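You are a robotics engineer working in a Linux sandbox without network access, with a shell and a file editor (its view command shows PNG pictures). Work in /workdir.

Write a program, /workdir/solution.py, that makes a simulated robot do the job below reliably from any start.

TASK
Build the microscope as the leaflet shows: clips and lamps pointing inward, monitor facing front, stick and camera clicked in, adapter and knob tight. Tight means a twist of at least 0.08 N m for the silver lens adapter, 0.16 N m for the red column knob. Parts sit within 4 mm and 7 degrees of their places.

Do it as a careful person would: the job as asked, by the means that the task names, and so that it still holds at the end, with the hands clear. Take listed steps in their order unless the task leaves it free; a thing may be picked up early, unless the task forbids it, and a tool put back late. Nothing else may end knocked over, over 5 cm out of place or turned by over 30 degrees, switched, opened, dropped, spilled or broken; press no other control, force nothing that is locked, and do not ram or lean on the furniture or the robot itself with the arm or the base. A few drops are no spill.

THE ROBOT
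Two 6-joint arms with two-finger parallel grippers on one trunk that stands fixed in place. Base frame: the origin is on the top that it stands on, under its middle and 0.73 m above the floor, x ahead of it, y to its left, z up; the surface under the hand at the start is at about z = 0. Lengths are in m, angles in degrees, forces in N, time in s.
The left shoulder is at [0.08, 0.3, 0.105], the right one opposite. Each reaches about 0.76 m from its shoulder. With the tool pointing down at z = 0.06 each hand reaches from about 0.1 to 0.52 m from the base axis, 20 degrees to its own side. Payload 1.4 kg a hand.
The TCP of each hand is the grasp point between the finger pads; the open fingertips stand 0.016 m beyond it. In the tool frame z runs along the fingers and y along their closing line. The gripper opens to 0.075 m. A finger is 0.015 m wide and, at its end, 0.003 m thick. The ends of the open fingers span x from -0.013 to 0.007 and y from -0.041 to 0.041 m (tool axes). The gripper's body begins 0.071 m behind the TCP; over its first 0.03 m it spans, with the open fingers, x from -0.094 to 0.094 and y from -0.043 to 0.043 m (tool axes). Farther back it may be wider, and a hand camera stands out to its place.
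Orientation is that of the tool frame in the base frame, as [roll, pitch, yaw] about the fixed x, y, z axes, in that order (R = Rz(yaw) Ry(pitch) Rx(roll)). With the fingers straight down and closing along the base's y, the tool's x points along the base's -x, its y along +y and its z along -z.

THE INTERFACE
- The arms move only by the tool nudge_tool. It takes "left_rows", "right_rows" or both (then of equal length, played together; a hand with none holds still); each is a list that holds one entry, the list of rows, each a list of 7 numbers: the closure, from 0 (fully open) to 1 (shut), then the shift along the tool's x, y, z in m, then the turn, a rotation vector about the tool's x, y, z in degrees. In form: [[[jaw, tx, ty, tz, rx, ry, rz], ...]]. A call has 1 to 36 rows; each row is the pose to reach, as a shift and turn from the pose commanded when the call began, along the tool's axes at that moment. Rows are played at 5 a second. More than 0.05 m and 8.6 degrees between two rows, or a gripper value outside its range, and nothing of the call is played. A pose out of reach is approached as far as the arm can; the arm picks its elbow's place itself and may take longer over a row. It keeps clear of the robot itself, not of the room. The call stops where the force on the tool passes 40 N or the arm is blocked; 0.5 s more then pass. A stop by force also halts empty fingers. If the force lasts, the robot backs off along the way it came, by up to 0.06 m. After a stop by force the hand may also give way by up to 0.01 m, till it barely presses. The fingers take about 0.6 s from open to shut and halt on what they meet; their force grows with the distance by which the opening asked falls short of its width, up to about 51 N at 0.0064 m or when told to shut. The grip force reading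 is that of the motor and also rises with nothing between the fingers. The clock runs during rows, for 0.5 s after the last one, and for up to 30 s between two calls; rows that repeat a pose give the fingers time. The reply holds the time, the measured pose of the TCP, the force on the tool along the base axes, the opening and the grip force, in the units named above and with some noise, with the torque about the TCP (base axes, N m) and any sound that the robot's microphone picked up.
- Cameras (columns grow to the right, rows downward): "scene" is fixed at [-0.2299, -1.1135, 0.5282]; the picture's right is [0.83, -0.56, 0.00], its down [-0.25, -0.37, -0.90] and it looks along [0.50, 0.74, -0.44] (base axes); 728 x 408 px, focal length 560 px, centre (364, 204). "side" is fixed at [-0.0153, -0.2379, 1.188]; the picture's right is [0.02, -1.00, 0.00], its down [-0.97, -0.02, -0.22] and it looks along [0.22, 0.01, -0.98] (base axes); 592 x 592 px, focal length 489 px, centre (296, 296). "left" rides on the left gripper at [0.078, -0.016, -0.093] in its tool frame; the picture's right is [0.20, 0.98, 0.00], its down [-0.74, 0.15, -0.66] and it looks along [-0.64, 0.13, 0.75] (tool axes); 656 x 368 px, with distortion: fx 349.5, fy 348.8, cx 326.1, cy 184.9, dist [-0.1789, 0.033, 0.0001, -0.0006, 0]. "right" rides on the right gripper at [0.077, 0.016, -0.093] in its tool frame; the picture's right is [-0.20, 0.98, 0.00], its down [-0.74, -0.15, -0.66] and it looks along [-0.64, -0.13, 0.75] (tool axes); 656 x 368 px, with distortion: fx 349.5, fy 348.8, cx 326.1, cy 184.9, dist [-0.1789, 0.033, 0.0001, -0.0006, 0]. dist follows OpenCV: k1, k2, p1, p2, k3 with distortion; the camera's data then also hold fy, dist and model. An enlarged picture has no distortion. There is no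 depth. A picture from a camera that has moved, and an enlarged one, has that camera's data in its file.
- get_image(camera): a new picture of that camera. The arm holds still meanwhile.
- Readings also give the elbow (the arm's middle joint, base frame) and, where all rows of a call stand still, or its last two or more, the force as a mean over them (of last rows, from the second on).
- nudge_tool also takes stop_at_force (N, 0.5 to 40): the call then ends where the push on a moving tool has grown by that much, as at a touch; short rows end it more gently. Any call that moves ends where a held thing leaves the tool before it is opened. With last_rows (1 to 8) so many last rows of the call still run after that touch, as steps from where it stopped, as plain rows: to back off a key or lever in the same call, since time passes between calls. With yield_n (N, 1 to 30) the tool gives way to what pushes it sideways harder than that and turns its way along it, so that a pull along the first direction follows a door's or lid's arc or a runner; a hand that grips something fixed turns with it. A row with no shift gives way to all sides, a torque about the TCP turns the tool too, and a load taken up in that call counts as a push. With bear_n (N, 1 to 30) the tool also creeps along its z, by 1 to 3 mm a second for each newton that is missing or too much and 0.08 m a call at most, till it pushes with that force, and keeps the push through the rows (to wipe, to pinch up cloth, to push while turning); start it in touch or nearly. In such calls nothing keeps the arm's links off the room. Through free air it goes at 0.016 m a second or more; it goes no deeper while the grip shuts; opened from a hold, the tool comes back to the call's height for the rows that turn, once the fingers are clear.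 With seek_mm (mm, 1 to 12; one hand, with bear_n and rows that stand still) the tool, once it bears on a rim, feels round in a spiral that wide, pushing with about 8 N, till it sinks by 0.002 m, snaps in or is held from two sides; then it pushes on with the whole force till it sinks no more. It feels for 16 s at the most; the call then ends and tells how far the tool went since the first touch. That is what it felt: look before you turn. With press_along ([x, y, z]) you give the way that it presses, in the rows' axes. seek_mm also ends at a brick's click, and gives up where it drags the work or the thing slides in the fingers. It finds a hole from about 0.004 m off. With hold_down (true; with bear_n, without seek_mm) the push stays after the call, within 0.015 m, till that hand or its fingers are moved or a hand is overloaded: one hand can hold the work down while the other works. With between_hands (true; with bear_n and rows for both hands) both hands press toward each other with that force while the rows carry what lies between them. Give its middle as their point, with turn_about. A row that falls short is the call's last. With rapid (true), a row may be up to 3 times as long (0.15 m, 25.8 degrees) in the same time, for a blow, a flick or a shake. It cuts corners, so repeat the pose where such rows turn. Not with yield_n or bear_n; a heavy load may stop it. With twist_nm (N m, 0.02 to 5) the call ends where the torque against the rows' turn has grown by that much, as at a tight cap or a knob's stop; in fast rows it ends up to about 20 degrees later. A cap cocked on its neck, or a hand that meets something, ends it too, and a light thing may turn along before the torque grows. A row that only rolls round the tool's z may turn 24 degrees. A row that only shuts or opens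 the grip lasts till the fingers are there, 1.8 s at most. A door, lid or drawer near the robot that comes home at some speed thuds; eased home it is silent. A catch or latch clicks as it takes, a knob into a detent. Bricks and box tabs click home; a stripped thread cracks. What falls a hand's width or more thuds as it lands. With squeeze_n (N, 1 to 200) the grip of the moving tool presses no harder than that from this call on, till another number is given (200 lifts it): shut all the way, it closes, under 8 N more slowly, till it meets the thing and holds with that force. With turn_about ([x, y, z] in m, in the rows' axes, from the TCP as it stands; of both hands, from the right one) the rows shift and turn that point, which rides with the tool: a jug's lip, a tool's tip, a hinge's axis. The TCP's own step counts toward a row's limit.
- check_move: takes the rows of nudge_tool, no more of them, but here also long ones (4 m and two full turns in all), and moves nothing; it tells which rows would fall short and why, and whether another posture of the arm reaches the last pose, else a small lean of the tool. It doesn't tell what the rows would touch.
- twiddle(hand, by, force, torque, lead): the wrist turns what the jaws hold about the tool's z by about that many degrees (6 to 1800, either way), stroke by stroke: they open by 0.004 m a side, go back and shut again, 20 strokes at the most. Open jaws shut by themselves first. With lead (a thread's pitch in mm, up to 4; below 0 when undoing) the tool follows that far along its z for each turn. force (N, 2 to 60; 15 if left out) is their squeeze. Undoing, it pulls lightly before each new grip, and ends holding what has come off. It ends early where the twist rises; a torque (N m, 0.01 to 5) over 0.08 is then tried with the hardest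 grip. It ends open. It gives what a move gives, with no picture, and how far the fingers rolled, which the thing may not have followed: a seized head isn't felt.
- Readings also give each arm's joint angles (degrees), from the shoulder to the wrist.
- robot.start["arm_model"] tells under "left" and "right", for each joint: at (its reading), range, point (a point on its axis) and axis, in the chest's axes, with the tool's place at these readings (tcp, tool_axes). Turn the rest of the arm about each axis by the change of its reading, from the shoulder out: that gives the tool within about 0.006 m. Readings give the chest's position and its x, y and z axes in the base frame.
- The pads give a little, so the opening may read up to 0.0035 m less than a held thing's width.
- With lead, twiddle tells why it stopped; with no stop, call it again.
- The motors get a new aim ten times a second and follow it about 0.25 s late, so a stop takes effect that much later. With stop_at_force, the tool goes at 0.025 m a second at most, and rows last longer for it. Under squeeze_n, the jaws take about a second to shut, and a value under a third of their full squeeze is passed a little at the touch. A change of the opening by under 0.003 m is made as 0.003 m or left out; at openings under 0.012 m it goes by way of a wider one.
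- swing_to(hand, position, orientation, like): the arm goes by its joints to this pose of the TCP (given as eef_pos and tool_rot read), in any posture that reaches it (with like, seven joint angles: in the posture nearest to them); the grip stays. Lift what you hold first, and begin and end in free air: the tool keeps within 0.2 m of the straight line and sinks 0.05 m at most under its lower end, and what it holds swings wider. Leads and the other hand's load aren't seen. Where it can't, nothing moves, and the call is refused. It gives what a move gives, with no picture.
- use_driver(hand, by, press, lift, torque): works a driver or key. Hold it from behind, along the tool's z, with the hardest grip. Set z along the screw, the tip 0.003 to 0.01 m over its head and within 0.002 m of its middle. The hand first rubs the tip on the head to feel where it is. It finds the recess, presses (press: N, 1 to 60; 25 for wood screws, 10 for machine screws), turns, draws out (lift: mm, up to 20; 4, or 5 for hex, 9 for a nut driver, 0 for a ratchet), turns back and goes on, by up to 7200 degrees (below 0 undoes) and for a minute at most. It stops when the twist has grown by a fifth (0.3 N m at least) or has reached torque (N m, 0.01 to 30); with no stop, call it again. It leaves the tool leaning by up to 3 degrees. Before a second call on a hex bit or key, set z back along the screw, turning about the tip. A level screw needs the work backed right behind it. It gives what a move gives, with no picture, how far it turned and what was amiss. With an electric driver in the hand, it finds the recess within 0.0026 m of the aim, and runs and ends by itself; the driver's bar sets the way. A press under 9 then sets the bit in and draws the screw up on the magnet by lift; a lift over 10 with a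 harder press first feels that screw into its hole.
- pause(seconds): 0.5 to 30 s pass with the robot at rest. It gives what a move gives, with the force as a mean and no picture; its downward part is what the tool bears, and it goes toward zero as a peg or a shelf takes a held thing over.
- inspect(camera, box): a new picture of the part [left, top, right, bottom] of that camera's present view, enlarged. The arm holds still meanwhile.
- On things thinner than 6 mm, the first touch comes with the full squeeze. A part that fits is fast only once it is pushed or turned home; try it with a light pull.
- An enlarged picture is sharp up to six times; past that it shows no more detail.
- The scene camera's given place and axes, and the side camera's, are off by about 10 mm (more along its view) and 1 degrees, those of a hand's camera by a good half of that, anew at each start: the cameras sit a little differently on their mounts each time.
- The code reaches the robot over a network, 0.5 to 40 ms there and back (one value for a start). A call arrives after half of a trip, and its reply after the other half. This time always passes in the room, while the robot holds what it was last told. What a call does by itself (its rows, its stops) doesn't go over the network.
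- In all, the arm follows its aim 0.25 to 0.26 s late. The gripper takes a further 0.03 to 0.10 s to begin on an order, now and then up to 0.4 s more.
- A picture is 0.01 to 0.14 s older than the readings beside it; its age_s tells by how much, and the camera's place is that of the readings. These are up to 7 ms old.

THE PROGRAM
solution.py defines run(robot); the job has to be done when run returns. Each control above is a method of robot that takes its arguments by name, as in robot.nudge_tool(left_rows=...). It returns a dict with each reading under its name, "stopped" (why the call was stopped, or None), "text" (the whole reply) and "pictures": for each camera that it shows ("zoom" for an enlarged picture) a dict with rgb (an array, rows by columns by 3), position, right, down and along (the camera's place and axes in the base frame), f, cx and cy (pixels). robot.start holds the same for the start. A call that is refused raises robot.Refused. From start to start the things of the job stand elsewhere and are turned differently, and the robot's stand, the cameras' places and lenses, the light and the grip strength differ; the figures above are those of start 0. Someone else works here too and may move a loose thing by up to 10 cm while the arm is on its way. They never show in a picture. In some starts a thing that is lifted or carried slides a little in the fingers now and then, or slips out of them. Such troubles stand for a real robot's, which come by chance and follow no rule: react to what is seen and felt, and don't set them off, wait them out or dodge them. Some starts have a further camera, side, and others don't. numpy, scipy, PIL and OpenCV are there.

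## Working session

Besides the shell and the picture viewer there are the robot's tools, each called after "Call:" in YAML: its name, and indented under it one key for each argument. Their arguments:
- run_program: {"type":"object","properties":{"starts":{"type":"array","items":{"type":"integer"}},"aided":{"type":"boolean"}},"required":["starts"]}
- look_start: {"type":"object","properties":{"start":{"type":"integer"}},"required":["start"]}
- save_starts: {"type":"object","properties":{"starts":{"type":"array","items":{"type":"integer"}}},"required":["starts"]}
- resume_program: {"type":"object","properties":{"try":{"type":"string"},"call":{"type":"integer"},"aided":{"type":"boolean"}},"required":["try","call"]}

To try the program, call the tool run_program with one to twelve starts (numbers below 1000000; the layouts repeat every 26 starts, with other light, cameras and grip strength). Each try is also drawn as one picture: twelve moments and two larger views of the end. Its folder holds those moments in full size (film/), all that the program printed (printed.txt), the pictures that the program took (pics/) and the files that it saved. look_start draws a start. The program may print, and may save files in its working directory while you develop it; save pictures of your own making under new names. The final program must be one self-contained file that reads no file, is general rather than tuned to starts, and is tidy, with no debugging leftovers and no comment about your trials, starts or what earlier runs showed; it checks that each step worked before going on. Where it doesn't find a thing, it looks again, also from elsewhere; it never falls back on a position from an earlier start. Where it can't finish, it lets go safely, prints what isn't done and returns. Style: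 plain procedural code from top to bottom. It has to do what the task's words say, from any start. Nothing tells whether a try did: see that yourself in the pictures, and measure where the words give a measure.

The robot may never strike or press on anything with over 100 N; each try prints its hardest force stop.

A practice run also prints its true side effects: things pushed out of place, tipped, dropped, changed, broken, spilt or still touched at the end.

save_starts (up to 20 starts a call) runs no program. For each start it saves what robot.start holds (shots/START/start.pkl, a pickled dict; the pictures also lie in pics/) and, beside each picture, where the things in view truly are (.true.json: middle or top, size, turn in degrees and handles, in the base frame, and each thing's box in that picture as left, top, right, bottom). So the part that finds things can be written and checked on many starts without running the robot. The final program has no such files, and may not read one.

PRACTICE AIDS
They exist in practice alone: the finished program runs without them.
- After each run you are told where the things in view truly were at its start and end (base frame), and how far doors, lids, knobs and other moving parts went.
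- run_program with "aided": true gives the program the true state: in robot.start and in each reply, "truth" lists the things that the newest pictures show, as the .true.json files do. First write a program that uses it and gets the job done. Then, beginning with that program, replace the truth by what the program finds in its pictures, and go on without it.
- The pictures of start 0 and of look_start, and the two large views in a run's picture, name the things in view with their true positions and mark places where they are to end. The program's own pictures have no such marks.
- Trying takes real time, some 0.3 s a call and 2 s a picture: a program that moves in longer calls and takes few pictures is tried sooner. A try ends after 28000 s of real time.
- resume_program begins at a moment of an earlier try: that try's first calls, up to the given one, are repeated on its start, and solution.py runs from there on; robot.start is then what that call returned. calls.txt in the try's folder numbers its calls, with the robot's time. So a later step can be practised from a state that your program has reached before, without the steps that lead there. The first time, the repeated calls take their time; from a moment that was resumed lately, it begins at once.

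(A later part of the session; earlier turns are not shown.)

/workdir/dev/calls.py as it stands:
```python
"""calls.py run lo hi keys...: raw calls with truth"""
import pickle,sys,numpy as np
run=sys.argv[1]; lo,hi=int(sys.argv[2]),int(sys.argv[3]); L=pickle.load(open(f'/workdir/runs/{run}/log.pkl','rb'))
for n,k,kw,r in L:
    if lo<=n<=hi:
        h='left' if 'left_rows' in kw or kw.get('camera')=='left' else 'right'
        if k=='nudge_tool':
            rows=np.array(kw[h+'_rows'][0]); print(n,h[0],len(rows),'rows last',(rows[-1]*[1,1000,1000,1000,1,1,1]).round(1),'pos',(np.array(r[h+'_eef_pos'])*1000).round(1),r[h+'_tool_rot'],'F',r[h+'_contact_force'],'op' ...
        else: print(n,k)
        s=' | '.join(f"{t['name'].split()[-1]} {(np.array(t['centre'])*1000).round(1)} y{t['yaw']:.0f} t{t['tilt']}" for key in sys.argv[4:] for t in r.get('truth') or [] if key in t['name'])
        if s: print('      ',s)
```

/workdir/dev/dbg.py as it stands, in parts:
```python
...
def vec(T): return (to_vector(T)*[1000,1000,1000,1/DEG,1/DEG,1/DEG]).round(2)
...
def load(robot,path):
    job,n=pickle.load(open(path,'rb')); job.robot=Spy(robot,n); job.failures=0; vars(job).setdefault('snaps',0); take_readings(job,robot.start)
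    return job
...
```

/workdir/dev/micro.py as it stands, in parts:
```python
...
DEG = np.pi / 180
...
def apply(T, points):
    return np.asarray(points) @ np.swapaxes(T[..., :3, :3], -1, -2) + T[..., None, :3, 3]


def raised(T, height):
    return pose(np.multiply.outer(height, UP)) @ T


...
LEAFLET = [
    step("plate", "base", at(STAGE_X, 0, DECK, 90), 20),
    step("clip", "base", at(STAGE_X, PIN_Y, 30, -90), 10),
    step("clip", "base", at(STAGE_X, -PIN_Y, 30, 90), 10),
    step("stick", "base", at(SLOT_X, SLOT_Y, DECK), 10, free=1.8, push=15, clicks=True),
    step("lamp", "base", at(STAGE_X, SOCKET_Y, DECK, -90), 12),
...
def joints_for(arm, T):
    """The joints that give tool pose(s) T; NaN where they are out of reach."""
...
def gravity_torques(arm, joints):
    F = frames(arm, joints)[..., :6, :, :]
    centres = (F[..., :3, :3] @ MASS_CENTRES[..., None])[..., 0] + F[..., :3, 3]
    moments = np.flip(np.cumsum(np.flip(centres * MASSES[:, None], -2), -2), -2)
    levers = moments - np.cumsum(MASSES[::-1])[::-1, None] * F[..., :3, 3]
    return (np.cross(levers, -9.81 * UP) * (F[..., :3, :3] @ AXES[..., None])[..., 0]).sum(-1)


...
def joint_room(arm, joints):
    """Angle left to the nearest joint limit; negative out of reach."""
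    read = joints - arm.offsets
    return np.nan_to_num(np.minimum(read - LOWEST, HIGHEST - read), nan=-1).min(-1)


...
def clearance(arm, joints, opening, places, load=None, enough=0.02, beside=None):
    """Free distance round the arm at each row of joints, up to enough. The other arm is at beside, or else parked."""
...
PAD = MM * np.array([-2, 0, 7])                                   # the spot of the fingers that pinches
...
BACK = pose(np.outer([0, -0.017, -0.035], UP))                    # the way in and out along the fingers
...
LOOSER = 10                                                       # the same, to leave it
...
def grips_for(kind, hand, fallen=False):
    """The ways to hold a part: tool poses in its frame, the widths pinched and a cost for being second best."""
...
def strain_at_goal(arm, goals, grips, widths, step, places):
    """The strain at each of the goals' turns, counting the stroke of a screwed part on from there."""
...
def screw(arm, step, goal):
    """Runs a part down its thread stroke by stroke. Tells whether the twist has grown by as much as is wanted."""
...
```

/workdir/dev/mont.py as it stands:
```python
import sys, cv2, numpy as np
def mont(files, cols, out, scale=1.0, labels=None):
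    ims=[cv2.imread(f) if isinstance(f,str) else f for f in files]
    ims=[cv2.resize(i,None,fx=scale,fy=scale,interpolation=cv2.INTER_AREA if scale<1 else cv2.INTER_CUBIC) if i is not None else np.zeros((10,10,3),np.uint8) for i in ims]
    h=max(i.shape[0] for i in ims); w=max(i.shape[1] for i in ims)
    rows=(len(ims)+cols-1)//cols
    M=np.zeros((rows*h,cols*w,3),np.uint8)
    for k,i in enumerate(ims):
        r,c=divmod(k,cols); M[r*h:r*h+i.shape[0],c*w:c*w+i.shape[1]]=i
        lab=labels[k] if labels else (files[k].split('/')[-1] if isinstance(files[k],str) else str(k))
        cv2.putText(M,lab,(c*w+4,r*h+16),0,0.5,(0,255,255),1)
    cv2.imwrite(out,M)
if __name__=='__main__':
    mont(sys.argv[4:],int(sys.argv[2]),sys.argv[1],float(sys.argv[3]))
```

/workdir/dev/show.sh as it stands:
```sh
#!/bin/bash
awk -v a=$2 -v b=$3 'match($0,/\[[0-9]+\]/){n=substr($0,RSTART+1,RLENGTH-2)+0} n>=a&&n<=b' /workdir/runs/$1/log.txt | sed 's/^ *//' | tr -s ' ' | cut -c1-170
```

```bash
cd /workdir/dev; python3 calls.py 034_start12 1060 1175 "blue camera" adapter lens | grep -B1 "^    " | grep -v "^--" | paste - - | cut -c1-220 | tail -22; ls ../runs/034_start12/fits | grep "^11[1-6]"; ls ../runs/034_start12/film; cat jolts.py | head -30
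```

```text
1154 l 2 rows last [  1.  -45.5  -3.2  -1.4  -0.7  -6.5   4.1] pos [ 335.4 -366.1  240.1] [-5.2, 86.0, -95.8] F [0.3, -0.9, 2.0] op 0.0134 stopped in row 1 (left hand): the force on the tool changed by as much as was ask
1155 l 4 rows last [ 1.  59.6 -1.3 -5.3 -0.1  8.2 -4.7] pos [ 335.3 -366.   237.5] [-9.1, 86.3, -99.8] F [1.3, -3.3, 2.9] op 0.0134   t 1978.1	       camera [ 413. -616.   21.] y-44 t90 | adapter [ 242. -320.  166.] y-17
1156 l 4 rows last [  1.  -47.8  -3.2  -1.7   0.3  -6.9   4. ] pos [ 334.5 -366.6  239.4] [-8.2, 86.0, -99.1] F [-2.4, 2.7, 0.9] op 0.0134   t 1979.4	       camera [ 413. -616.   21.] y-44 t90 | adapter [ 242. -320.  166
1157 l 3 rows last [0.6 0.  0.  0.  0.  0.  0. ] pos [ 334.4 -366.3  236.8] [-10.5, 86.4, -101.5] F [1.6, -3.3, 0.7] op 0.0296   t 1980.8	       camera [ 413. -616.   21.] y-44 t90 | adapter [ 242. -320.  165.] y-173 t1 
1158 l 4 rows last [  0.6 -13.7   0.  -36.    0.3  -1.6   0.4] pos [ 334.8 -332.7  229.1] [-19.5, 86.7, -110.7] F [3.5, -7.3, 1.9] op 0.0296   t 1982.1	       camera [ 413. -616.   21.] y-44 t90 | adapter [ 242. -320.  1
1159 inspect	       camera [ 413. -616.   21.] y-44 t90 | adapter [ 242. -320.  165.] y-174 t1 | lens [ 242. -320.  113.] y-10 t1 | adapter [ 242. -320.  165.] y-174 t1
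1160 inspect	       camera [ 413. -616.   21.] y-44 t90 | adapter [ 242. -320.  165.] y-174 t1 | lens [ 242. -320.  113.] y-10 t1 | adapter [ 242. -320.  165.] y-174 t1
1161 l 18 rows last [   0.6 -132.7  -66.2  -32.2  -24.8    1.9  -93.9] pos [ 276.2 -291.6  354.9] [-104.8, -4.6, -166.8] F [1.1, 0.6, -2.2] op 0.0296   t 1986.6	       camera [ 413. -616.   21.] y-44 t90 | adapter [ 242.
1162 inspect	       camera [ 413. -616.   21.] y-44 t90 | adapter [ 242. -320.  165.] y-173 t1 | lens [ 242. -320.  113.] y-10 t1 | adapter [ 242. -320.  165.] y-173 t1
1163 inspect	       camera [ 413. -616.   21.] y-44 t90 | adapter [ 242. -320.  165.] y-173 t1 | lens [ 242. -320.  113.] y-10 t1 | adapter [ 242. -320.  165.] y-173 t1
1164 l 33 rows last [   0.6  -88.4  172.   -38.8  -12.2  -56.6 -168.4] pos [ 327.3 -197.2  202.6] [139.9, 7.2, 6.2] F [2.4, -4.1, 0.7] op 0.0296   t 1994.4	       camera [ 413. -616.   21.] y-44 t90 | adapter [ 242. -320
1165 inspect	       camera [ 413. -616.   21.] y-44 t90 | adapter [ 242. -320.  165.] y-173 t1 | lens [ 242. -320.  113.] y-10 t1 | adapter [ 242. -320.  165.] y-173 t1
 -1.045e+02] pos [329.2 526.5 433.3] [132.3, 68.8, 164.2] F [1.1, 0.5, 3.9] op 0.0296   t 2004.5	       camera [ 413. -616.   21.] y-44 t90 | adapter [ 242. -320.  165.] y-173 t1 | lens [ 242. -320.  113.] y-10 t1 | adap
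1167 l 17 rows last [  0.6 168.9 123.2 -45.7 -31.7  18.2 -27.4] pos [173.2 619.1 324.1] [-179.0, 63.7, -109.3] F [0.5, 0.2, 0.1] op 0.0296   t 2008.4	       camera [ 413. -616.   21.] y-44 t90 | adapter [ 242. -320.  165
1168 r 35 rows last [   0.6  324.3  219.1 -155.9  -55.3   24.  -156.8] pos [ 291.1 -253.7  116.4] [178.3, -20.3, -89.9] F [-0.7, -0.5, 0.5] op 0.0296   t 2016.2	       camera [ 413. -616.   21.] y-44 t90 | adapter [ 242.
1169 inspect	       camera [ 413. -616.   21.] y-44 t90 | adapter [ 242. -320.  165.] y-173 t1 | lens [ 242. -320.  113.] y-10 t1 | adapter [ 242. -320.  165.] y-173 t1
1170 r 33 rows last [  0.6 405.4 120.4 -58.8  58.1 -23.9 155.9] pos [ 179.8 -609.3  317.3] [175.8, 61.5, 106.3] F [1.8, -1.1, 2.8] op 0.0296   t 2025.7	       camera [ 413. -616.   21.] y-44 t90 | adapter [ 242. -320.  1
 -3.110e+01] pos [ 233.1 -114.8  343.3] [-86.1, -20.5, -153.3] F [0.7, 1.1, 0.4] op 0.0296   t 2033.7	       camera [ 413. -616.   21.] y-44 t90 | adapter [ 242. -320.  165.] y-173 t1 | lens [ 242. -320.  113.] y-10 t1 |
1172 l 9 rows last [  0.6  10.3 199.6  12.6 -16.6  -2.3   4.2] pos [ 173.3 -178.   161.8] [-103.2, -16.8, -151.3] F [0.7, 0.0, 2.0] op 0.0296   t 2036.0	       camera [ 413. -616.   21.] y-44 t90 | adapter [ 242. -320.  
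1173 inspect	       camera [ 413. -616.   21.] y-44 t90 | adapter [ 242. -320.  165.] y-173 t1 | lens [ 242. -320.  113.] y-10 t1 | adapter [ 242. -320.  165.] y-173 t1
1174 l 8 rows last [  0.6  13.8 -21.5 -13.6 -37.4   5.2  -5.9] pos [ 162.2 -171.9  178.6] [-140.1, -23.4, -152.8] F [-2.2, 2.0, -2.8] op 0.0296   t 2048.4	       camera [ 413. -616.   21.] y-44 t90 | adapter [ 242. -320.
1175 inspect	       camera [ 413. -616.   21.] y-44 t90 | adapter [ 242. -320.  165.] y-173 t1 | lens [ 242. -320.  113.] y-10 t1 | adapter [ 242. -320.  165.] y-173 t1
1111_monitor.jpg
1114_monitor.jpg
1115_bracket.jpg
1123_trouble.jpg
1125_monitor.jpg
1126_bracket.jpg
1134_monitor.jpg
1135_bracket.jpg
1143_monitor.jpg
1144_bracket.jpg
1159_bracket.jpg
1160_monitor.jpg
1162_bracket.jpg
1163_monitor.jpg
1165_second_clip.jpg
1169_second_clip.jpg
00_0s.png
01_57s.png
02_145s.png
03_289s.png
04_457s.png
05_703s.png
06_1092s.png
07_1224s.png
08_1264s.png
09_1519s.png
10_2048s.png
11_2398s.png
"""changes of lens yaw / z at jaw openings and the following call"""
import pickle,sys,numpy as np
for run in sys.argv[1:]:
    L=[x for x in pickle.load(open(f'/workdir/runs/{run}/log.pkl','rb')) if x[1]=='nudge_tool']; print('##',run)
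    def T(r,k): return next((t for t in r.get('truth') or [] if k in t['name']),None)
    for i in range(1,len(L)-1):
        n,k,kw,r=L[i]; h='left' if 'left_rows' in kw else 'right'; p=L[i-1][3]; q=L[i+1][3]
        if 9<(r[h+'_opening']-p[h+'_opening'])*1000<13 and 32<p[h+'_opening']*1000<43 and all(T(x,'zoom') and T(x,'adapter') for x in (p,r,q)) and T(p,'adapter')['centre'][2]>0.15 and np.linalg.norm(np.array(r[h+'_eef_pos'])[:2]-T(p,'zoom')['centre'][:2])<0.03:
            d=lambda a,b,k:round((T(b,k)['yaw']-T(a,k)['yaw']+180)%360-180)
            print(n,'op',round(p[h+'_opening']*1000),'grip',p[h+'_gripper_force'],'lens dyaw',d(p,r,'zoom'),d(r,q,'zoom'),'ad dyaw',d(p,r,'adapter'),'ad z',[round(T(x,'adapter')['centre'][2]*1000) for x in (p,r,q)],'tilt',T(p,'zoom')['tilt'],'hand moved',((np.array(r[h+'_eef_pos'])-p[h+'_eef_pos'])*1000).round(1),(np.array(r[h+'_tool_rot'])-p[h+'_tool_rot']).round(1),'tcp-ad',((np.array(p[h+'_eef_pos'])-T(p,'adapter')['centre'])*1000).round(0))
```

```bash
cd /workdir/dev; python3 - <<'E'
import pickle,numpy as np
L=pickle.load(open('/workdir/runs/034_start12/log.pkl','rb'))
for n,k,kw,r in L:
    if n in (1114,1122,1135,1144,1145,1146,1147,1148,1149,1150,1151,1153,1155):
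        print(n,' | '.join(f"{t['name'].split()[-1]} {(np.array(t['centre'])*1000).round(0)} y{t['yaw']:.0f} t{t['tilt']}" for key in ('camera','adapter','focus','bracket','small mon') for t in r.get('truth') or [] if key in t['name']))
E
cd ..; python3 - <<'E'
import cv2,numpy as np,glob
fs=['runs/034_start12/fits/'+f for f in ('1123_trouble.jpg','1144_bracket.jpg','1143_monitor.jpg','1159_bracket.jpg')]
a=cv2.imread(fs[0]); print(a.shape); a=a[60:290,200:610]
ims=[cv2.resize(a,(656,368),interpolation=cv2.INTER_CUBIC)]+[cv2.resize(cv2.imread(f),(656,368)) for f in fs[1:]]
cv2.imwrite('tmp/a.png',np.vstack([np.hstack(ims[:2]),np.hstack(ims[2:])]))
E
```

```text
1114 camera [ 240. -320.  189.] y-32 t1 | adapter [ 241. -320.  164.] y-168 t1 | arm [ 286. -320.  111.] y-90 t1 | bracket [ 334. -384.  183.] y-92 t1 | monitor [ 342. -413.  236.] y-90 t4
1122 camera [ 240. -320.  189.] y-33 t2 | adapter [ 241. -320.  164.] y-168 t2 | arm [ 286. -320.  111.] y-90 t2 | bracket [ 334. -384.  183.] y-92 t1 | monitor [ 333. -415.  223.] y-91 t4
1135 camera [ 240. -320.  189.] y-33 t1 | adapter [ 241. -320.  164.] y-168 t1 | arm [ 286. -320.  111.] y-90 t1 | bracket [ 334. -385.  183.] y-92 t1 | monitor [ 329. -415.  235.] y-92 t3
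1144 camera [ 241. -320.  189.] y-32 t1 | adapter [ 241. -320.  165.] y-168 t1 | arm [ 286. -320.  111.] y-90 t1 | bracket [ 334. -385.  182.] y-91 t2 | monitor [ 331. -413.  233.] y-91 t3
1145 camera [ 240. -320.  189.] y-32 t1 | adapter [ 241. -320.  164.] y-168 t1 | arm [ 286. -320.  111.] y-90 t1 | bracket [ 334. -385.  182.] y-91 t1 | monitor [ 331. -413.  235.] y-92 t3
1146 camera [ 241. -321.  190.] y-32 t1 | adapter [ 241. -320.  165.] y-168 t1 | arm [ 286. -320.  111.] y-90 t1 | bracket [ 335. -385.  181.] y-91 t2 | monitor [ 329. -413.  232.] y-92 t4
1147 camera [ 241. -320.  190.] y-32 t1 | adapter [ 242. -320.  165.] y-168 t1 | arm [ 286. -320.  111.] y-90 t1 | bracket [ 335. -385.  179.] y-91 t4 | monitor [ 329. -413.  229.] y-92 t4
1148 camera [ 241. -321.  190.] y-32 t1 | adapter [ 242. -321.  165.] y-168 t1 | arm [ 286. -320.  111.] y-90 t1 | bracket [ 335. -385.  180.] y-91 t3 | monitor [ 329. -413.  231.] y-92 t4
1149 camera [ 240. -320.  190.] y-67 t1 | adapter [ 241. -320.  164.] y180 t1 | arm [ 286. -319.  111.] y-90 t1 | bracket [ 334. -384.  182.] y-91 t1 | monitor [ 333. -413.  230.] y-92 t5
1150 camera [ 240. -320.  191.] y-67 t1 | adapter [ 241. -320.  165.] y180 t1 | arm [ 286. -319.  111.] y-90 t1 | bracket [ 334. -384.  181.] y-91 t2 | monitor [ 333. -413.  229.] y-92 t5
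1151 camera [ 240. -320.  190.] y-67 t1 | adapter [ 241. -320.  164.] y180 t1 | arm [ 286. -319.  111.] y-90 t1 | bracket [ 334. -384.  182.] y-91 t1 | monitor [ 333. -411.  230.] y-91 t5
1153 camera [ 410. -613.   21.] y-44 t90 | adapter [ 242. -320.  166.] y-173 t0 | arm [ 286. -319.  112.] y-89 t0 | bracket [ 334. -383.  180.] y-91 t3 | monitor [ 334. -415.  215.] y-91 t5
1155 camera [ 413. -616.   21.] y-44 t90 | adapter [ 242. -320.  166.] y-173 t0 | arm [ 286. -319.  112.] y-89 t0 | bracket [ 334. -383.  180.] y-91 t3 | monitor [ 334. -415.  215.] y-91 t5
(408, 728, 3)
```

View /workdir/tmp/a.png

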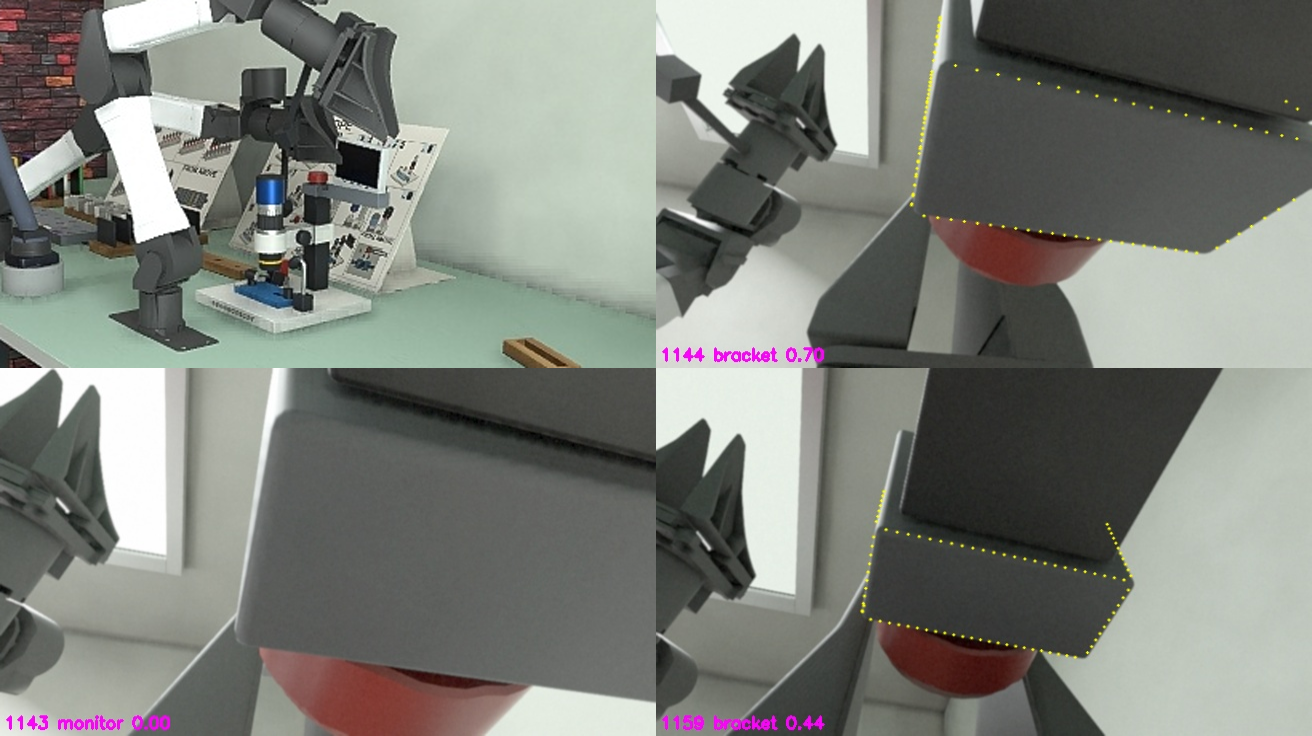

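```bash
cd /workdir/runs; for r in 027* 028* 030* 031* 032* 034*; do echo "$r: $(awk '/===== monitor/{p=1} p' $r/log.txt | grep -E "PLAN|>>|pop|engage|load False" | sed -E 's/^ *\[[0-9]+\] //; s/PLAN monitor //; s/engage (True|False).*/e\1/; s/load False.*/blind/; s/>> Fitting the monitor: //; s/>> The microscope is built./OK/' | uniq -c | awk '{c=$1; $1=""; printf "%s%s;", $0, (c>1?"x"c:"")}' | cut -c1-250)"; done; grep -c "pop" 0*/log.txt | grep -v ":0"
```

```text
027_start10: 
028_start1:  0.05 r+42; eTrue; OK;
028_start20:  0.54 r+42_; 0.08 l+66; 0.00 l+65; eFalse; eTrue; OK;
028_start4:  0.52 r+36; eTrue; OK;
028_start5: 
030_start5: 
031_start1: 
032_start11: 
032_start27:  0.05 r+42; the hand does not get to its place.; 0.00 r+42; eTrue; OK;
032_start36:  0.54 r+30_; 0.08 l+66; eTrue; OK;
032_start44:  0.64 r+0>l+72; 0.00 l+72; eTrue; OK;
032_start6:  1.10 r+30_; 0.65 r+0>l+96; 0.00 l+96; blindx2; eFalse; blindx2; eFalse; blind; eTrue; OK;
032_start7:  0.67 r+48; eTrue; OK;
032_start8:  0.55 r+36; eTrue; OK;
032_start9: 
034_start12:  1.10 r+36_; 0.65 r+0>l+96; 0.00 l+96; blind; the hand does not get to its place.; 0.00 l+96; blindx3; heard: pop; eTrue; >> Straightening the second clip: there is no room to take it.x8; >> Straightening the first clip: the hand does not get to its 
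034_start13:  0.65 r+0>l+96; 0.00 l+96; blindx2; eTrue; OK;
034_start14:  1.83 r+72~(14, 0)_; 0.65 r+0>l+96; 0.00 l+96; blindx2; the hand does not get to its place.; 0.00 l+96; blind; eTrue; OK;
034_start16:  1.38 r+42_; 0.65 r+0>l+96; 0.00 l+96; blind; the hand does not get to its place.; 0.00 l+96; blindx4; eTrue; OK;
034_start17: 
034_start19:  1.10 r+42_; 0.65 r+0>l+96; 0.00 l+96; blind; eTrue; OK;
034_start37:  inf l+102; no grasp leads the monitor to its seat.; inf l+102; no grasp leads the monitor to its seat.; inf l+102; no grasp leads the monitor to its seat.; inf l+102; no grasp leads the monitor to its seat.; inf l+102; no grasp leads the monitor to 
034_start47:  0.63 r+0>l+60; 0.00 l+60; eFalse; eTrue; OK;
028_start5/log.txt:1
029_start5/log.txt:1
030_start5/log.txt:3
034_start12/log.txt:1awk: fatal: cannot open file `027_start10/log.txt' for reading: No such file or directory
```

```bash
cd /workdir; sh dev/show.sh 034_start17 425 470 | grep -v "File\|\^\^\|~~" | tail -60; cd dev; python3 calls.py 034_start17 455 469 adapter zoom | cut -c1-200
```

```text
[427] r adapter 0.45 d=[-0.6 -1.6 -0.2 -0.2 -0.1 -0. ] err=[-0.4 -2. 0.2] tilt=[0.1 0.2] yaw=0.0
[429] r adapter 0.45 d=[-0.6 -0.4 -0.3 -0. -0. -0. ] err=[-1.1 -1.8 -0.2] tilt=[0.1 0.2] yaw=0.0
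[435] r adapter 0.51 d=[-0.4 -0. 0.9 -0.5 -0.1 -0. ] err=[-1.1 -1.9 0.2] tilt=[0.7 0.3] yaw=0.0
[435] r adapter 0.50 d=[-0.3 0.1 1.1 -0.6 -0. -0. ] err=[-1. -1.8 0.3] tilt=[0.8 0.4] yaw=0.0
[435] load True [-0.2 -0.4 -0.9 -0.1 -0.5 0. ]
[435] close_on r tool [ 238.2 -711.32 18.23] q [-66. 39. -13. -31. 17. 68.] F [-0.4, 2.4, -0.8] M [-0.03, -0.02, 0.03] open 34.6 t 771.5
[437] r adapter 0.49 d=[-0.3 0.1 -0. -0. -0.1 0. ] err=[-1.8 -1.5 0.3] tilt=[ 1.4 -1.1] yaw=0.0
[437] r adapter 0.49 d=[-0.3 0.1 -0. -0. -0.1 0. ] err=[-1.8 -1.5 0.3] tilt=[ 1.3 -1.1] yaw=0.0
[437] load True [-0.1 -0.3 -0.9 -0.1 -0.5 0. ]
[437] saved held9
[439] r adapter 0.53 d=[ 0.3 -0.3 -0.4 0.1 0.1 -0. ] err=[ 2.1 -0.2 -0.4] tilt=[-1.6 0.6] yaw=0.0
[439] r adapter 0.52 d=[ 0.3 -0.4 -0.4 0.1 0. -0. ] err=[ 2.2 -0.2 -0.4] tilt=[-1.6 0.6] yaw=0.0
[439] load True [-0.3 0.3 -0.4 0.1 -0.4 -0. ]
[440] r lens 0.48 d=[ 1.8 -0.7 1.1 -0.2 -0.1 0.1] err=[ 3. -0.1 1.7] tilt=[-2. -0.] yaw=0.0
[442] r adapter 0.56 d=[0.2 0.4 0. 0.3 0.1 0. ] err=[ 2.2 -0.1 0.5] tilt=[-1.6 0.2] yaw=0.0
[442] r adapter 0.56 d=[0.3 0.5 0. 0.3 0.1 0. ] err=[ 2.2 -0.1 0.5] tilt=[-1.6 0.2] yaw=0.0
[442] load True [ 0.1 0.3 -0.6 0.1 -0.1 -0. ]
[443] r lens 0.48 d=[ 1.8 -0.6 1. -0.1 -0.1 0.1] err=[ 2.9 -0. 1.6] tilt=[-2. -0.] yaw=0.0
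[445] wiped [-3.2 3.1 4. 0.4 0.4 -0.4] [-2.1, 1.2, 0.1] q [ -6. -30. 24. -13. -3. -5.]
[446] engage True [-3.5 3.8 -2.4 0.3 0.8 -0.4]
[446] stroke (np.int64(60), np.int64(-70))
[447] twist 0.097 [ -1.3 5.6 4. 1.1 -0.2 -39.2] [0.8, -1.1, 2.8]
[448] twist 0.095 [ -0.3 2.7 3.7 2. -1.1 -69.5] [-1.4, -2.2, -0.6]
[453] twist 0.086 [ 1.2 8.1 4.1 -0.2 -1. 21. ] [2.2, -0.9, 2.7]
[454] twist 0.085 [ 5.6 7.3 4.9 1.3 -1.9 -19.2] [0.3, -1.9, 1.1]
[455] twist 0.089 [ 10.6 5.4 6.1 3.5 -2.6 -59.5] [-0.2, -2.0, 0.0]
[456] twist 0.086 [ 11.8 4.1 6. 4.1 -3.3 -69.5] [0.5, -1.1, 1.1]
[468] >> Fitting the adapter: the adapter is not between the fingers.
def g(*a,**k): f(*a,**k); return f0(*a,**k)
screw(arm, step, goal) if step.thread else click_in(arm, snaps) if step.clicks else slide_home(arm, step, goal))
def g(*a,**k): r=f0(*a,**k); f(r,*a,**k); return r
grip_anew()
raise Trouble(f"the {load.name} is not between the fingers")

[468] - l tool [186.26 618.48 318.01] q [ 70. -22. 8. -48. 0. 0.] F [-0.5, -0.4, 0.0] M [0.0, -0.02, 0.01] open 0.0 t 837.4
[468] adapter r tool [ 233.39 -316.75 181.34] q [ -8. -25. 20. -3. -17. -68.] F [-1.3, 0.3, -1.8] M [0.04, -0.04, 0.01] open 0.0 t 837.4
[468] saved trouble468
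adapter [448. -73. 18.] yaw -130.0 tilt 94
455 r 9 rows last [ 1.  -1.8  3.3  0.9 12.1 -0.3 38. ] pos [ 248.6 -310.1  183.4] [173.5, 21.8, 117.8] F [-0.2, -2.0, 0.0] op 0.0346   t 810.1
       adapter [ 252. -315.  171.] y-174 t10 | lens [ 239. -320.  112.] y27 t2
456 r 3 rows last [ 1.  -0.2  1.   0.3  3.  -0.1  9.5] pos [ 250.2 -311.   183.2] [172.5, 21.2, 107.4] F [0.5, -1.1, 1.1] op 0.0346   t 811.2
       adapter [ 253. -317.  171.] y175 t10 | lens [ 239. -320.  112.] y27 t2
457 r 4 rows last [ 1.  -5.4 14.3 -1.1 -3.6 -1.5  1. ] pos [ 251.9 -310.8  183.8] [172.4, 21.6, 107.4] F [0.4, -0.5, 2.6] op 0.0346   t 812.6
       adapter [ 253. -317.  171.] y175 t10 | lens [ 239. -320.  112.] y27 t2
458 r 3 rows last [0.4 0.  0.  0.  0.  0.  0. ] pos [ 250.8 -310.3  183.4] [172.6, 21.5, 107.5] F [0.2, -1.2, 0.3] op 0.0454   t 813.7
       adapter [ 399. -213.   21.] y75 t89 | lens [ 239. -320.  112.] y27 t2
459 r 29 rows last [   0.4   -4.2  -15.3   -0.2  -40.2    3.6 -123.8] pos [ 235.  -317.7  179. ] [-176.4, 19.3, -118.9] F [0.0, 3.1, -0.3] op 0.0454   t 820.2
       adapter [448. -73.  18.] y-130 t94 | lens [ 239. -320.  112.] y27 t2
460 r 3 rows last [1. 0. 0. 0. 0. 0. 0.] pos [ 234.7 -317.4  179.2] [-176.5, 19.4, -118.8] F [-1.5, -0.5, -2.1] op 0.0   t 821.8
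       adapter [448. -73.  18.] y-130 t94 | lens [ 239. -320.  112.] y27 t2
461 r 4 rows last [ 1.  -1.9  1.4  0.6 -0.3  0.  -0.3] pos [ 234.9 -315.7  179.4] [-176.5, 19.4, -118.4] F [-0.7, -0.2, -2.7] op 0.0   t 823.1
       adapter [448. -73.  18.] y-130 t94 | lens [ 239. -320.  112.] y27 t2
462 r 3 rows last [0.4 0.  0.  0.  0.  0.  0. ] pos [ 234.9 -315.   179.6] [-176.5, 19.4, -118.2] F [-1.4, -1.5, -1.2] op 0.0454   t 824.6
       adapter [448. -73.  18.] y-130 t94 | lens [ 239. -320.  112.] y27 t2
463 r 15 rows last [ 0.4  0.9 -0.6 -4.4  0.9 -0.3  0.1] pos [ 234.5 -317.2  181. ] [-176.2, 19.6, -118.6] F [1.4, 1.0, -0.6] op 0.0454   t 828.1
       adapter [448. -73.  18.] y-130 t94 | lens [ 239. -320.  112.] y27 t2
464 r 3 rows last [1. 0. 0. 0. 0. 0. 0.] pos [ 234.1 -317.   181.8] [-176.2, 19.5, -118.6] F [0.2, -0.1, -1.7] op 0.0   t 829.6
       adapter [448. -73.  18.] y-130 t94 | lens [ 239. -320.  112.] y27 t2
465 r 4 rows last [ 1.  -2.1  1.5  0.7 -0.3  0.  -0.4] pos [ 234.  -315.8  183. ] [-176.1, 19.7, -118.1] F [0.8, -1.9, 0.2] op 0.0   t 831.0
       adapter [448. -73.  18.] y-130 t94 | lens [ 239. -320.  112.] y27 t2
466 r 3 rows last [0.4 0.  0.  0.  0.  0.  0. ] pos [ 233.8 -314.6  182.9] [-176.1, 19.7, -117.9] F [-0.6, -1.8, 0.1] op 0.0454   t 832.3
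       adapter [448. -73.  18.] y-130 t94 | lens [ 239. -320.  112.] y27 t2
467 r 15 rows last [ 0.4  3.1 -2.8 -1.  -0.1  0.6  0.6] pos [ 234.1 -316.7  183.4] [-176.3, 19.4, -118.4] F [-0.5, 1.7, -1.6] op 0.0454   t 835.8
       adapter [448. -73.  18.] y-130 t94 | lens [ 239. -320.  112.] y27 t2
468 r 3 rows last [1. 0. 0. 0. 0. 0. 0.] pos [ 234.4 -317.6  183.2] [-176.3, 19.2, -118.4] F [-1.3, 0.3, -1.8] op 0.0   t 837.4
       adapter [448. -73.  18.] y-130 t94 | lens [ 239. -320.  112.] y27 t2
469 get_image
       adapter [448. -73.  18.] y-130 t94 | lens [ 239. -320.  112.] y27 t2
```

```bash
cd /workdir/runs; cat > ../dev/eng.py <<'E'
import re,glob,sys,numpy as np,collections
E=collections.defaultdict(list); S=collections.defaultdict(list)
for f in sorted(glob.glob('/workdir/runs/0*/log.txt')):
    if f.split('/')[-2][:3]<sys.argv[1]: continue
    kind=None; cur=None
    for l in open(f):
        m=re.match(r'===== ([a-z ]+) \d',l)
        if m: kind=m[1]
        m=re.search(r'engage (True|False) \[(.*?)\]',l)
        if m:
            v=np.array(m[2].split(),float); E[kind].append((m[1]=='True',np.hypot(*v[:2]),v[2],f.split('/')[-2])); cur=[]
        m=re.search(r'twist (\S+) \[(.*?)\]',l)
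        if m and cur is not None: cur.append(np.array(m[2].split(),float))
        if ('screw ' in l and 'screw(' not in l or '>>' in l) and cur:
            c=np.array(cur); r=np.hypot(c[:,0],c[:,1]); S[kind].append((f.split('/')[-2],len(c),r[:3].round(1),r[:8].max().round(1),r.max().round(1),c[:4,2],c[-1,2])); cur=None
for k,v in E.items():
    t=np.array([x[1] for x in v if x[0]]); print(k,len(v),'false',sum(not x[0] for x in v),'lateral',np.sort(t)[-6:].round(1),'median',np.median(t).round(1),'least drop',np.sort([x[2] for x in v if x[0]])[-4:])
for k,v in S.items():
    print(k)
    for x in v: print('  ',*x)
E
python3 ../dev/eng.py 028
```

```text
plate 18 false 0 lateral [1.5 1.8 1.8 1.9 2.4 2.7] median 1.3 least drop [-5.6 -4.5 -4.  -3.7]
clip 36 false 0 lateral [2.4 2.6 2.6 2.8 3.  3. ] median 1.6 least drop [-5.  -4.4 -4.4 -3.7]
stick 53 false 14 lateral [2.5 2.6 3.1 3.5 3.6 5.5] median 1.2 least drop [-2.  -2.  -1.8 -1.4]
lamp 41 false 0 lateral [3.3 3.3 4.1 4.3 4.8 4.9] median 2.3 least drop [-5.5 -5.5 -5.5 -5.2]
long sleeve 19 false 1 lateral [1.7 1.8 1.9 2.  4.5 5. ] median 1.3 least drop [-15.  -13.4 -12.8 -12.7]
focus arm 18 false 0 lateral [2.  2.1 2.3 2.4 2.8 3.6] median 1.8 least drop [-13.8 -12.5 -11.7 -10.1]
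lens 20 false 2 lateral [1.6 1.8 1.9 2.  5.6 6.7] median 1.3 least drop [-7.3 -7.1 -4.4 -3.6]
adapter 18 false 0 lateral [1.4 1.6 2.8 3.6 4.6 5.2] median 1.2 least drop [-2.8 -2.4 -2.4 -1.6]
camera 21 false 3 lateral [1.5 1.5 1.5 2.3 2.6 3.7] median 1.1 least drop [-5.6 -5.1 -4.  -3.6]
short sleeve 18 false 1 lateral [1.9 2.1 2.3 2.7 2.9 3.8] median 1.3 least drop [-10.   -9.9  -9.4  -8.4]
bracket 17 false 1 lateral [1.9 2.1 2.4 2.8 2.8 2.9] median 1.8 least drop [-12.  -10.9  -5.4  -4.1]
knob 18 false 2 lateral [1.3 1.4 1.4 1.5 1.6 2. ] median 1.1 least drop [-5.1 -5.1 -5.1 -4.9]
monitor 19 false 4 lateral [2.6 2.9 3.  3.1 3.6 3.8] median 2.4 least drop [-9.4 -4.7 -4.7 -3.7]
adapter
   028_start1 67 [1.7 0.2 2.6] 2.6 4.0 [4.7 1.6 1.8 1.9] -4.7
   028_start20 71 [2.  2.2 1.8] 2.2 2.6 [1.1 1.1 0.9 0.4] -3.0
   028_start4 76 [2.2 0.9 1.6] 2.2 6.3 [4.7 1.5 5.  4.7] -2.8
   028_start5 69 [0.7 0.4 0.8] 1.3 2.3 [ 0.8  0.6 -1.1 -1.1] -2.7
   032_start27 30 [0.8 1.2 1.8] 2.5 4.3 [ 0.8  1.2 -1.5 -1.8] -6.0
   032_start36 69 [2.5 2.9 4.3] 4.3 5.2 [0.9 0.9 1.2 0.8] -2.7
   032_start44 65 [1.1 1.7 0.9] 1.7 2.3 [ 0.6  0.6 -0.5 -0.4] -2.5
   032_start6 64 [1.  1.6 0.7] 1.9 3.9 [0.9 0.5 0.5 0.3] -3.4
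   032_start7 86 [3.1 0.7 1.5] 3.4 6.9 [3.6 3.6 1.6 1.8] -4.3
   032_start8 58 [1.7 1.8 1.6] 2.3 3.0 [ 1.2  1.1 -0.5 -0.9] -4.1
   034_start12 73 [1.2 1.6 0.5] 2.2 4.1 [1.2 1.2 1.4 0.9] -4.2
   034_start13 60 [1.2 0.9 1.4] 2.9 2.9 [ 1.3  1.5 -0.6 -1.1] -5.2
   034_start14 64 [2.1 1.9 1.1] 2.1 3.5 [ 0.6  1.  -0.9 -1.1] -4.0
   034_start16 71 [1.6 2.1 2.6] 2.6 4.8 [ 0.2  0.4 -2.2 -2. ] -4.7
   034_start17 6 [5.7 2.7 8.2] 12.5 12.5 [4.  3.7 4.1 4.9] 6.0
   034_start19 68 [0.4 1.2 2.3] 3.0 3.9 [ 1.1  0.7 -0.  -0.5] -4.3
   034_start37 64 [3.  3.7 2.6] 3.7 3.7 [ 0.7  0.6 -0.1  0. ] -4.7
   034_start47 67 [1.1 1.6 1.5] 1.6 2.8 [0.4 0.8 0.6 0.1] -1.7
knob
   028_start1 104 [1.3 1.5 0.9] 1.9 2.3 [6.  5.8 3.8 3.5] -1.6
   028_start20 107 [0.4 0.6 3.2] 3.7 4.1 [7.3 7.2 7.4 6.8] -0.5
   028_start4 99 [0.8 0.4 3.6] 4.2 4.3 [7.  7.2 4.4 4. ] -1.6
   032_start27 104 [1.  0.8 1. ] 1.1 2.3 [6.3 6.4 6.9 6.9] 0.4
   032_start36 105 [0.4 0.3 1.2] 2.3 3.1 [7.2 7.3 8.9 8.2] 0.5
   032_start44 104 [0.5 0.3 3.3] 3.3 3.6 [7.1 6.9 9.7 9.1] 1.6
   032_start6 97 [0.9 0.8 0.3] 1.0 1.5 [7.  7.  6.8 6.5] -0.7
   032_start7 96 [2.4 2.6 3. ] 3.1 5.0 [6.3 6.4 5.  4.5] -0.9
   032_start8 90 [0.6 0.9 1.3] 2.2 2.6 [6.4 6.4 5.7 5.2] -0.7
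   034_start12 101 [2.3 2.2 3.5] 3.5 4.3 [5.3 5.2 5.1 4.8] -0.4
   034_start13 109 [1.1 1.3 1. ] 1.3 3.0 [6.  5.9 3.8 3.5] -2.7
   034_start14 104 [0.1 0.3 0.6] 0.7 1.5 [6.6 6.5 5.  5. ] -1.4
   034_start16 101 [1.1 1.7 2.3] 2.9 3.0 [6.  5.9 1.7 1.4] -3.4
   034_start19 104 [1.4 1.5 0.6] 1.5 3.1 [6.4 6.4 5.2 5.2] -2.2
   034_start37 105 [0.7 0.4 4.7] 4.7 4.7 [5.7 6.1 5.9 5.4] -0.1
   034_start47 111 [1.1 1.4 3.6] 3.6 3.9 [6.6 6.3 8.1 7.8] -0.0
```

```bash
cd /workdir/dev; cat > mon1.py <<'E'
from dbg import *
for run in sys.argv[1:]:
    job,n=pickle.load(open(f'/workdir/runs/{run}/before14.pkl','rb')); st=LEAFLET[14]; places={k:T for k,T in job.places.items() if k!='monitor'}
    goal=places['bracket']@st.seat; print(run,vec(goal),vec(job.places['monitor']))
    for h,arm in job.arms.items():
        g=grips_for('monitor',h); c=strain_at_goal(arm,goal[None],g.poses,g.widths,st,places)[0]
        tools=goal@g.poses; q=joints_for(arm,tools); room=joint_room(arm,q)/DEG
        qs=joints_for(arm,np.concatenate([tools[:,None]@BACK,raised(tools[:,None],0.021*np.array([.3,.6,1]))],1)); rooms=joint_room(arm,qs)/DEG
        print(' ',h,'offsets',(arm.offsets/DEG).round(1))
        for i in np.argsort(np.where(np.isfinite(c),c+g.costs,100-room))[:4]:
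            P=apply(g.poses[i],[PAD])[0]*1000
            print('    ',f'{c[i]:.2f}+{g.costs[i]:.2f}','pinch',P.round(0),'z',tools[i][:3,2].round(2),'q',(q[i]/DEG).round(0),'room',rooms[i].round(0),'clear',(1000*clearance(arm,qs[i],g.widths[i]+LOOSER,places)).round(0) if np.isfinite(qs[i]).all() else '', 'tq',gravity_torques(arm,q[i]).round(1)[1:4])
E
python3 mon1.py 034_start12 034_start14 034_start37 032_start8
```

```text
034_start12 [ 333.44 -414.46  173.73    2.5    -0.     -0.11] [ 375.99 -715.77    4.74    0.01    0.01  -22.34]
  left offsets [ 0.1  0.4 -0.   0.3  0.2 -0.1]
     0.00+0.20 pinch [ 0. 42. 50.] z [-0.   -1.    0.06] q [ -61.   58.  -44. -108.   29.   -3.] room [19. 29. 37. 17. 15. 13.] clear [ 8.  8.  7. 12. 14. 14.] tq [14.   6.8  1.6]
     0.00+0.40 pinch [ 0. 47. 70.] z [-0.   -1.    0.06] q [ -61.   57.  -47. -104.   29.   -3.] room [16. 27. 36. 14. 12.  9.] clear [18. 20. 20. 17. 16. 15.] tq [13.9  6.8  1.6]
     0.00+0.40 pinch [ 0. 47. 55.] z [-0.   -1.    0.06] q [ -61.   56.  -42. -108.   29.   -3.] room [21. 30. 39. 19. 17. 15.] clear [14. 13. 13. 19. 19. 18.] tq [13.9  6.8  1.6]
     0.00+0.40 pinch [ 0. 47. 70.] z [-0.   -0.99  0.17] q [ -61.   56.  -40. -118.   29.   -6.] room [23. 33. 41. 22. 21. 19.] clear [ 8. 20. 20.  8.  8.  6.] tq [13.9  6.8  1.6]
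  right offsets [ 0.2 -0.2 -0.1 -1.4  0.8 -2. ]
     inf+0.15 pinch [  0. -42.  50.] z [-0.   -0.78 -0.62] q [-10.   1.  -2. -11.  51.  74.] room [ 7.  1. -5.  5.  4.  2.] clear [-3.  8. 20.  3. 10. 18.] tq [5.4 5.3 0.3]
     inf+0.17 pinch [  0. -42.  72.] z [-0.   -0.94 -0.35] q [ -3.   1.   2. -10.  70.  83.] room [  5.  -5. -15.   4.   2.   0.] clear [-17. -16.  -3. -15. -10.  -2.] tq [5.3 5.2 0.2]
     inf+0.14 pinch [  0. -42.  30.] z [-0.   -0.55 -0.83] q [-19.   4.  -7.  -9.  32.  67.] room [ 5.  0. -5.  3.  2. -0.] clear [ 6. 20. 20. 12. 18. 20.] tq [5.9 5.3 0.3]
     inf+0.15 pinch [  0. -42.  50.] z [-0.   -0.71 -0.7 ] q [-13.   2.  -6.  -9.  44.  72.] room [ 5. -0. -6.  3.  2. -0.] clear [11. 20. 20. 18. 20. 20.] tq [5.5 5.3 0.3]
034_start14 [ 334.4  -413.69  173.73    2.5     0.      0.22] [ 502.95 -714.63    4.55    0.11   -0.14  -27.66]
  left offsets [-0.8 -0.6  0.3 -1.9 -2.6 -2.7]
     0.00+0.20 pinch [ 0. 42. 50.] z [ 0.   -1.    0.06] q [ -61.   59.  -46. -107.   29.   -2.] room [17. 27. 36. 15. 13. 11.] clear [ 8.  8.  7. 12. 14. 14.] tq [14.1  6.8  1.6]
     0.00+0.40 pinch [ 0. 47. 55.] z [ 0.   -1.    0.06] q [ -60.   57.  -44. -107.   29.   -2.] room [19. 29. 37. 17. 15. 13.] clear [14. 13. 13. 19. 19. 18.] tq [13.9  6.8  1.6]
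     0.00+0.40 pinch [ 0. 47. 55.] z [ 0.   -0.99  0.17] q [ -60.   57.  -38. -120.   29.   -5.] room [25. 34. 42. 24. 23. 21.] clear [6. 8. 7. 8. 9. 9.] tq [13.9  6.8  1.6]
     0.00+0.40 pinch [ 0. 47. 70.] z [ 0.   -0.99  0.17] q [ -60.   57.  -41. -117.   29.   -5.] room [22. 31. 40. 20. 19. 17.] clear [ 8. 20. 20.  8.  8.  6.] tq [13.9  6.8  1.6]
  right offsets [ 0.7 -0.4  0.3 -3.2  2.2 -2.3]
     inf+0.15 pinch [  0. -42.  50.] z [ 0.   -0.78 -0.62] q [-10.   2.  -2. -13.  50.  73.] room [ 7.  1. -6.  5.  4.  2.] clear [-3.  8. 20.  3. 10. 18.] tq [5.6 5.3 0.3]
     inf+0.17 pinch [  0. -42.  72.] z [ 0.   -0.94 -0.35] q [ -3.   1.   3. -12.  69.  81.] room [  6.  -4. -14.   5.   3.   1.] clear [-17. -16.  -3. -15. -10.  -2.] tq [5.5 5.3 0.2]
     inf+0.17 pinch [  0. -42.  72.] z [ 0.   -0.89 -0.45] q [ -5.   2.  -1. -11.  63.  78.] room [  5.  -3. -12.   4.   2.   0.] clear [-9. -1. 11. -3.  3. 12.] tq [5.5 5.3 0.3]
     inf+0.15 pinch [  0. -42.  50.] z [ 0.   -0.71 -0.7 ] q [-13.   3.  -6. -11.  44.  71.] room [ 4. -1. -7.  3.  1. -1.] clear [11. 20. 20. 18. 20. 20.] tq [5.7 5.3 0.3]
034_start37 [ 384.75 -413.27  173.73    2.5     0.01    0.36] [ 436.41 -751.48    5.03    0.16   -0.03  -31.78]
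  left offsets [ 0.4  0.   0.1 -0.   1.   1.2]
     inf+0.20 pinch [ 0. 42. 30.] z [ 0.01 -0.99  0.17] q [ -57.   69.  -55. -115.   32.   -7.] room [ 8. 21. 31.  6.  4.  1.] clear [-1. -2. -3. -1.  0.  1.] tq [14.7  6.8  1.6]
     inf+0.40 pinch [ 0. 47. 55.] z [ 0.01 -0.99  0.17] q [ -57.   68.  -58. -111.   32.   -7.] room [ 5. 19. 29.  2. -1. -6.] clear [6. 8. 7. 8. 9. 9.] tq [14.6  6.7  1.6]
     inf+0.20 pinch [ 0. 42. 50.] z [ 0.01 -0.99  0.17] q [ -57.   70.  -63. -109.   32.   -7.] room [  0.  17.  28.  -3.  -8. -57.] clear  tq [14.7  6.7  1.6]
     inf+0.40 pinch [ 0. 47. 70.] z [ 0.01 -0.99  0.17] q [ -57.   70.  -66. -105.   32.   -7.] room [ -3.  16.  27.  -9. -57. -57.] clear  tq [14.6  6.7  1.6]
  right offsets [-0.3  0.1  0.6  1.2 -1.4  0.6]
     inf+0.15 pinch [  0. -42.  50.] z [ 0.   -0.78 -0.62] q [ -8.  11. -12.  -8.  51.  77.] room [ 6.  0. -6.  5.  3.  1.] clear [-3.  8. 20.  3. 10. 18.] tq [6.6 5.2 0.3]
     inf+0.17 pinch [  0. -42.  72.] z [ 0.01 -0.94 -0.35] q [-1. 11. -8. -6. 69. 85.] room [  5.  -5. -14.   3.   2.  -0.] clear [-17. -16.  -3. -15. -10.  -2.] tq [6.6 5.2 0.1]
     inf+0.14 pinch [  0. -42.  30.] z [ 0.   -0.55 -0.83] q [-16.  13. -17.  -6.  32.  70.] room [ 4. -0. -6.  3.  1. -1.] clear [ 6. 20. 20. 12. 18. 20.] tq [7.  5.2 0.3]
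     inf+0.15 pinch [  0. -42.  50.] z [ 0.   -0.71 -0.7 ] q [-11.  12. -16.  -6.  44.  75.] room [ 4. -1. -7.  3.  1. -1.] clear [11. 20. 20. 18. 20. 20.] tq [6.7 5.2 0.3]
032_start8 [ 334.09 -414.72  173.73    2.5     0.      0.16] [ 431.55 -711.76    4.69   -0.07   -0.     28.93]
  left offsets [-0.4 -0.   0.1 -2.8 -0.9 -0.2]
     0.02+0.20 pinch [ 0. 42. 50.] z [ 0.   -1.    0.06] q [ -60.   61.  -49. -105.   30.   -3.] room [14. 25. 34. 12. 10.  7.] clear [ 8.  8.  7. 12. 14. 14.] tq [14.2  6.8  1.6]
     0.00+0.40 pinch [ 0. 47. 55.] z [ 0.   -1.    0.06] q [ -60.   59.  -47. -106.   30.   -3.] room [16. 27. 36. 14. 12. 10.] clear [14. 13. 13. 19. 19. 18.] tq [14.1  6.8  1.6]
     0.00+0.40 pinch [ 0. 47. 55.] z [ 0.   -0.99  0.17] q [ -60.   59.  -40. -119.   29.   -6.] room [23. 32. 40. 21. 20. 18.] clear [6. 8. 7. 8. 9. 9.] tq [14.   6.8  1.6]
     0.00+0.40 pinch [ 0. 47. 70.] z [ 0.   -0.99  0.17] q [ -60.   59.  -44. -116.   29.   -6.] room [19. 29. 38. 18. 16. 14.] clear [ 8. 20. 20.  8.  8.  6.] tq [14.   6.8  1.6]
  right offsets [-0.2  0.2  0.5  2.2 -1.3  4.6]
     0.38+0.14 pinch [  0. -42.  30.] z [ 0.   -0.55 -0.83] q [-19.   0.  -2. -10.  31.  67.] room [ 9.  4. -1.  8.  6.  4.] clear [ 6. 20. 20. 12. 18. 20.] tq [5.3 5.3 0.3]
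     0.54+0.15 pinch [  0. -42.  50.] z [ 0.   -0.71 -0.7 ] q [-13.  -1.  -1.  -9.  44.  72.] room [ 8.  3. -3.  7.  5.  3.] clear [11. 20. 20. 18. 20. 20.] tq [5.  5.3 0.3]
     1.00+0.13 pinch [  0. -42.  30.] z [ 0.   -0.46 -0.89] q [-23.   2.  -6.  -7.  25.  65.] room [ 7.  2. -3.  5.  4.  1.] clear [ 6. 20. 20. 13. 19. 20.] tq [5.5 5.2 0.3]
     1.02+0.14 pinch [  0. -42.  50.] z [ 0.   -0.64 -0.77] q [-16.   0.  -5.  -7.  38.  69.] room [ 7.  2. -4.  5.  3.  1.] clear [20. 20. 20. 20. 20. 20.] tq [5.1 5.2 0.3]
```

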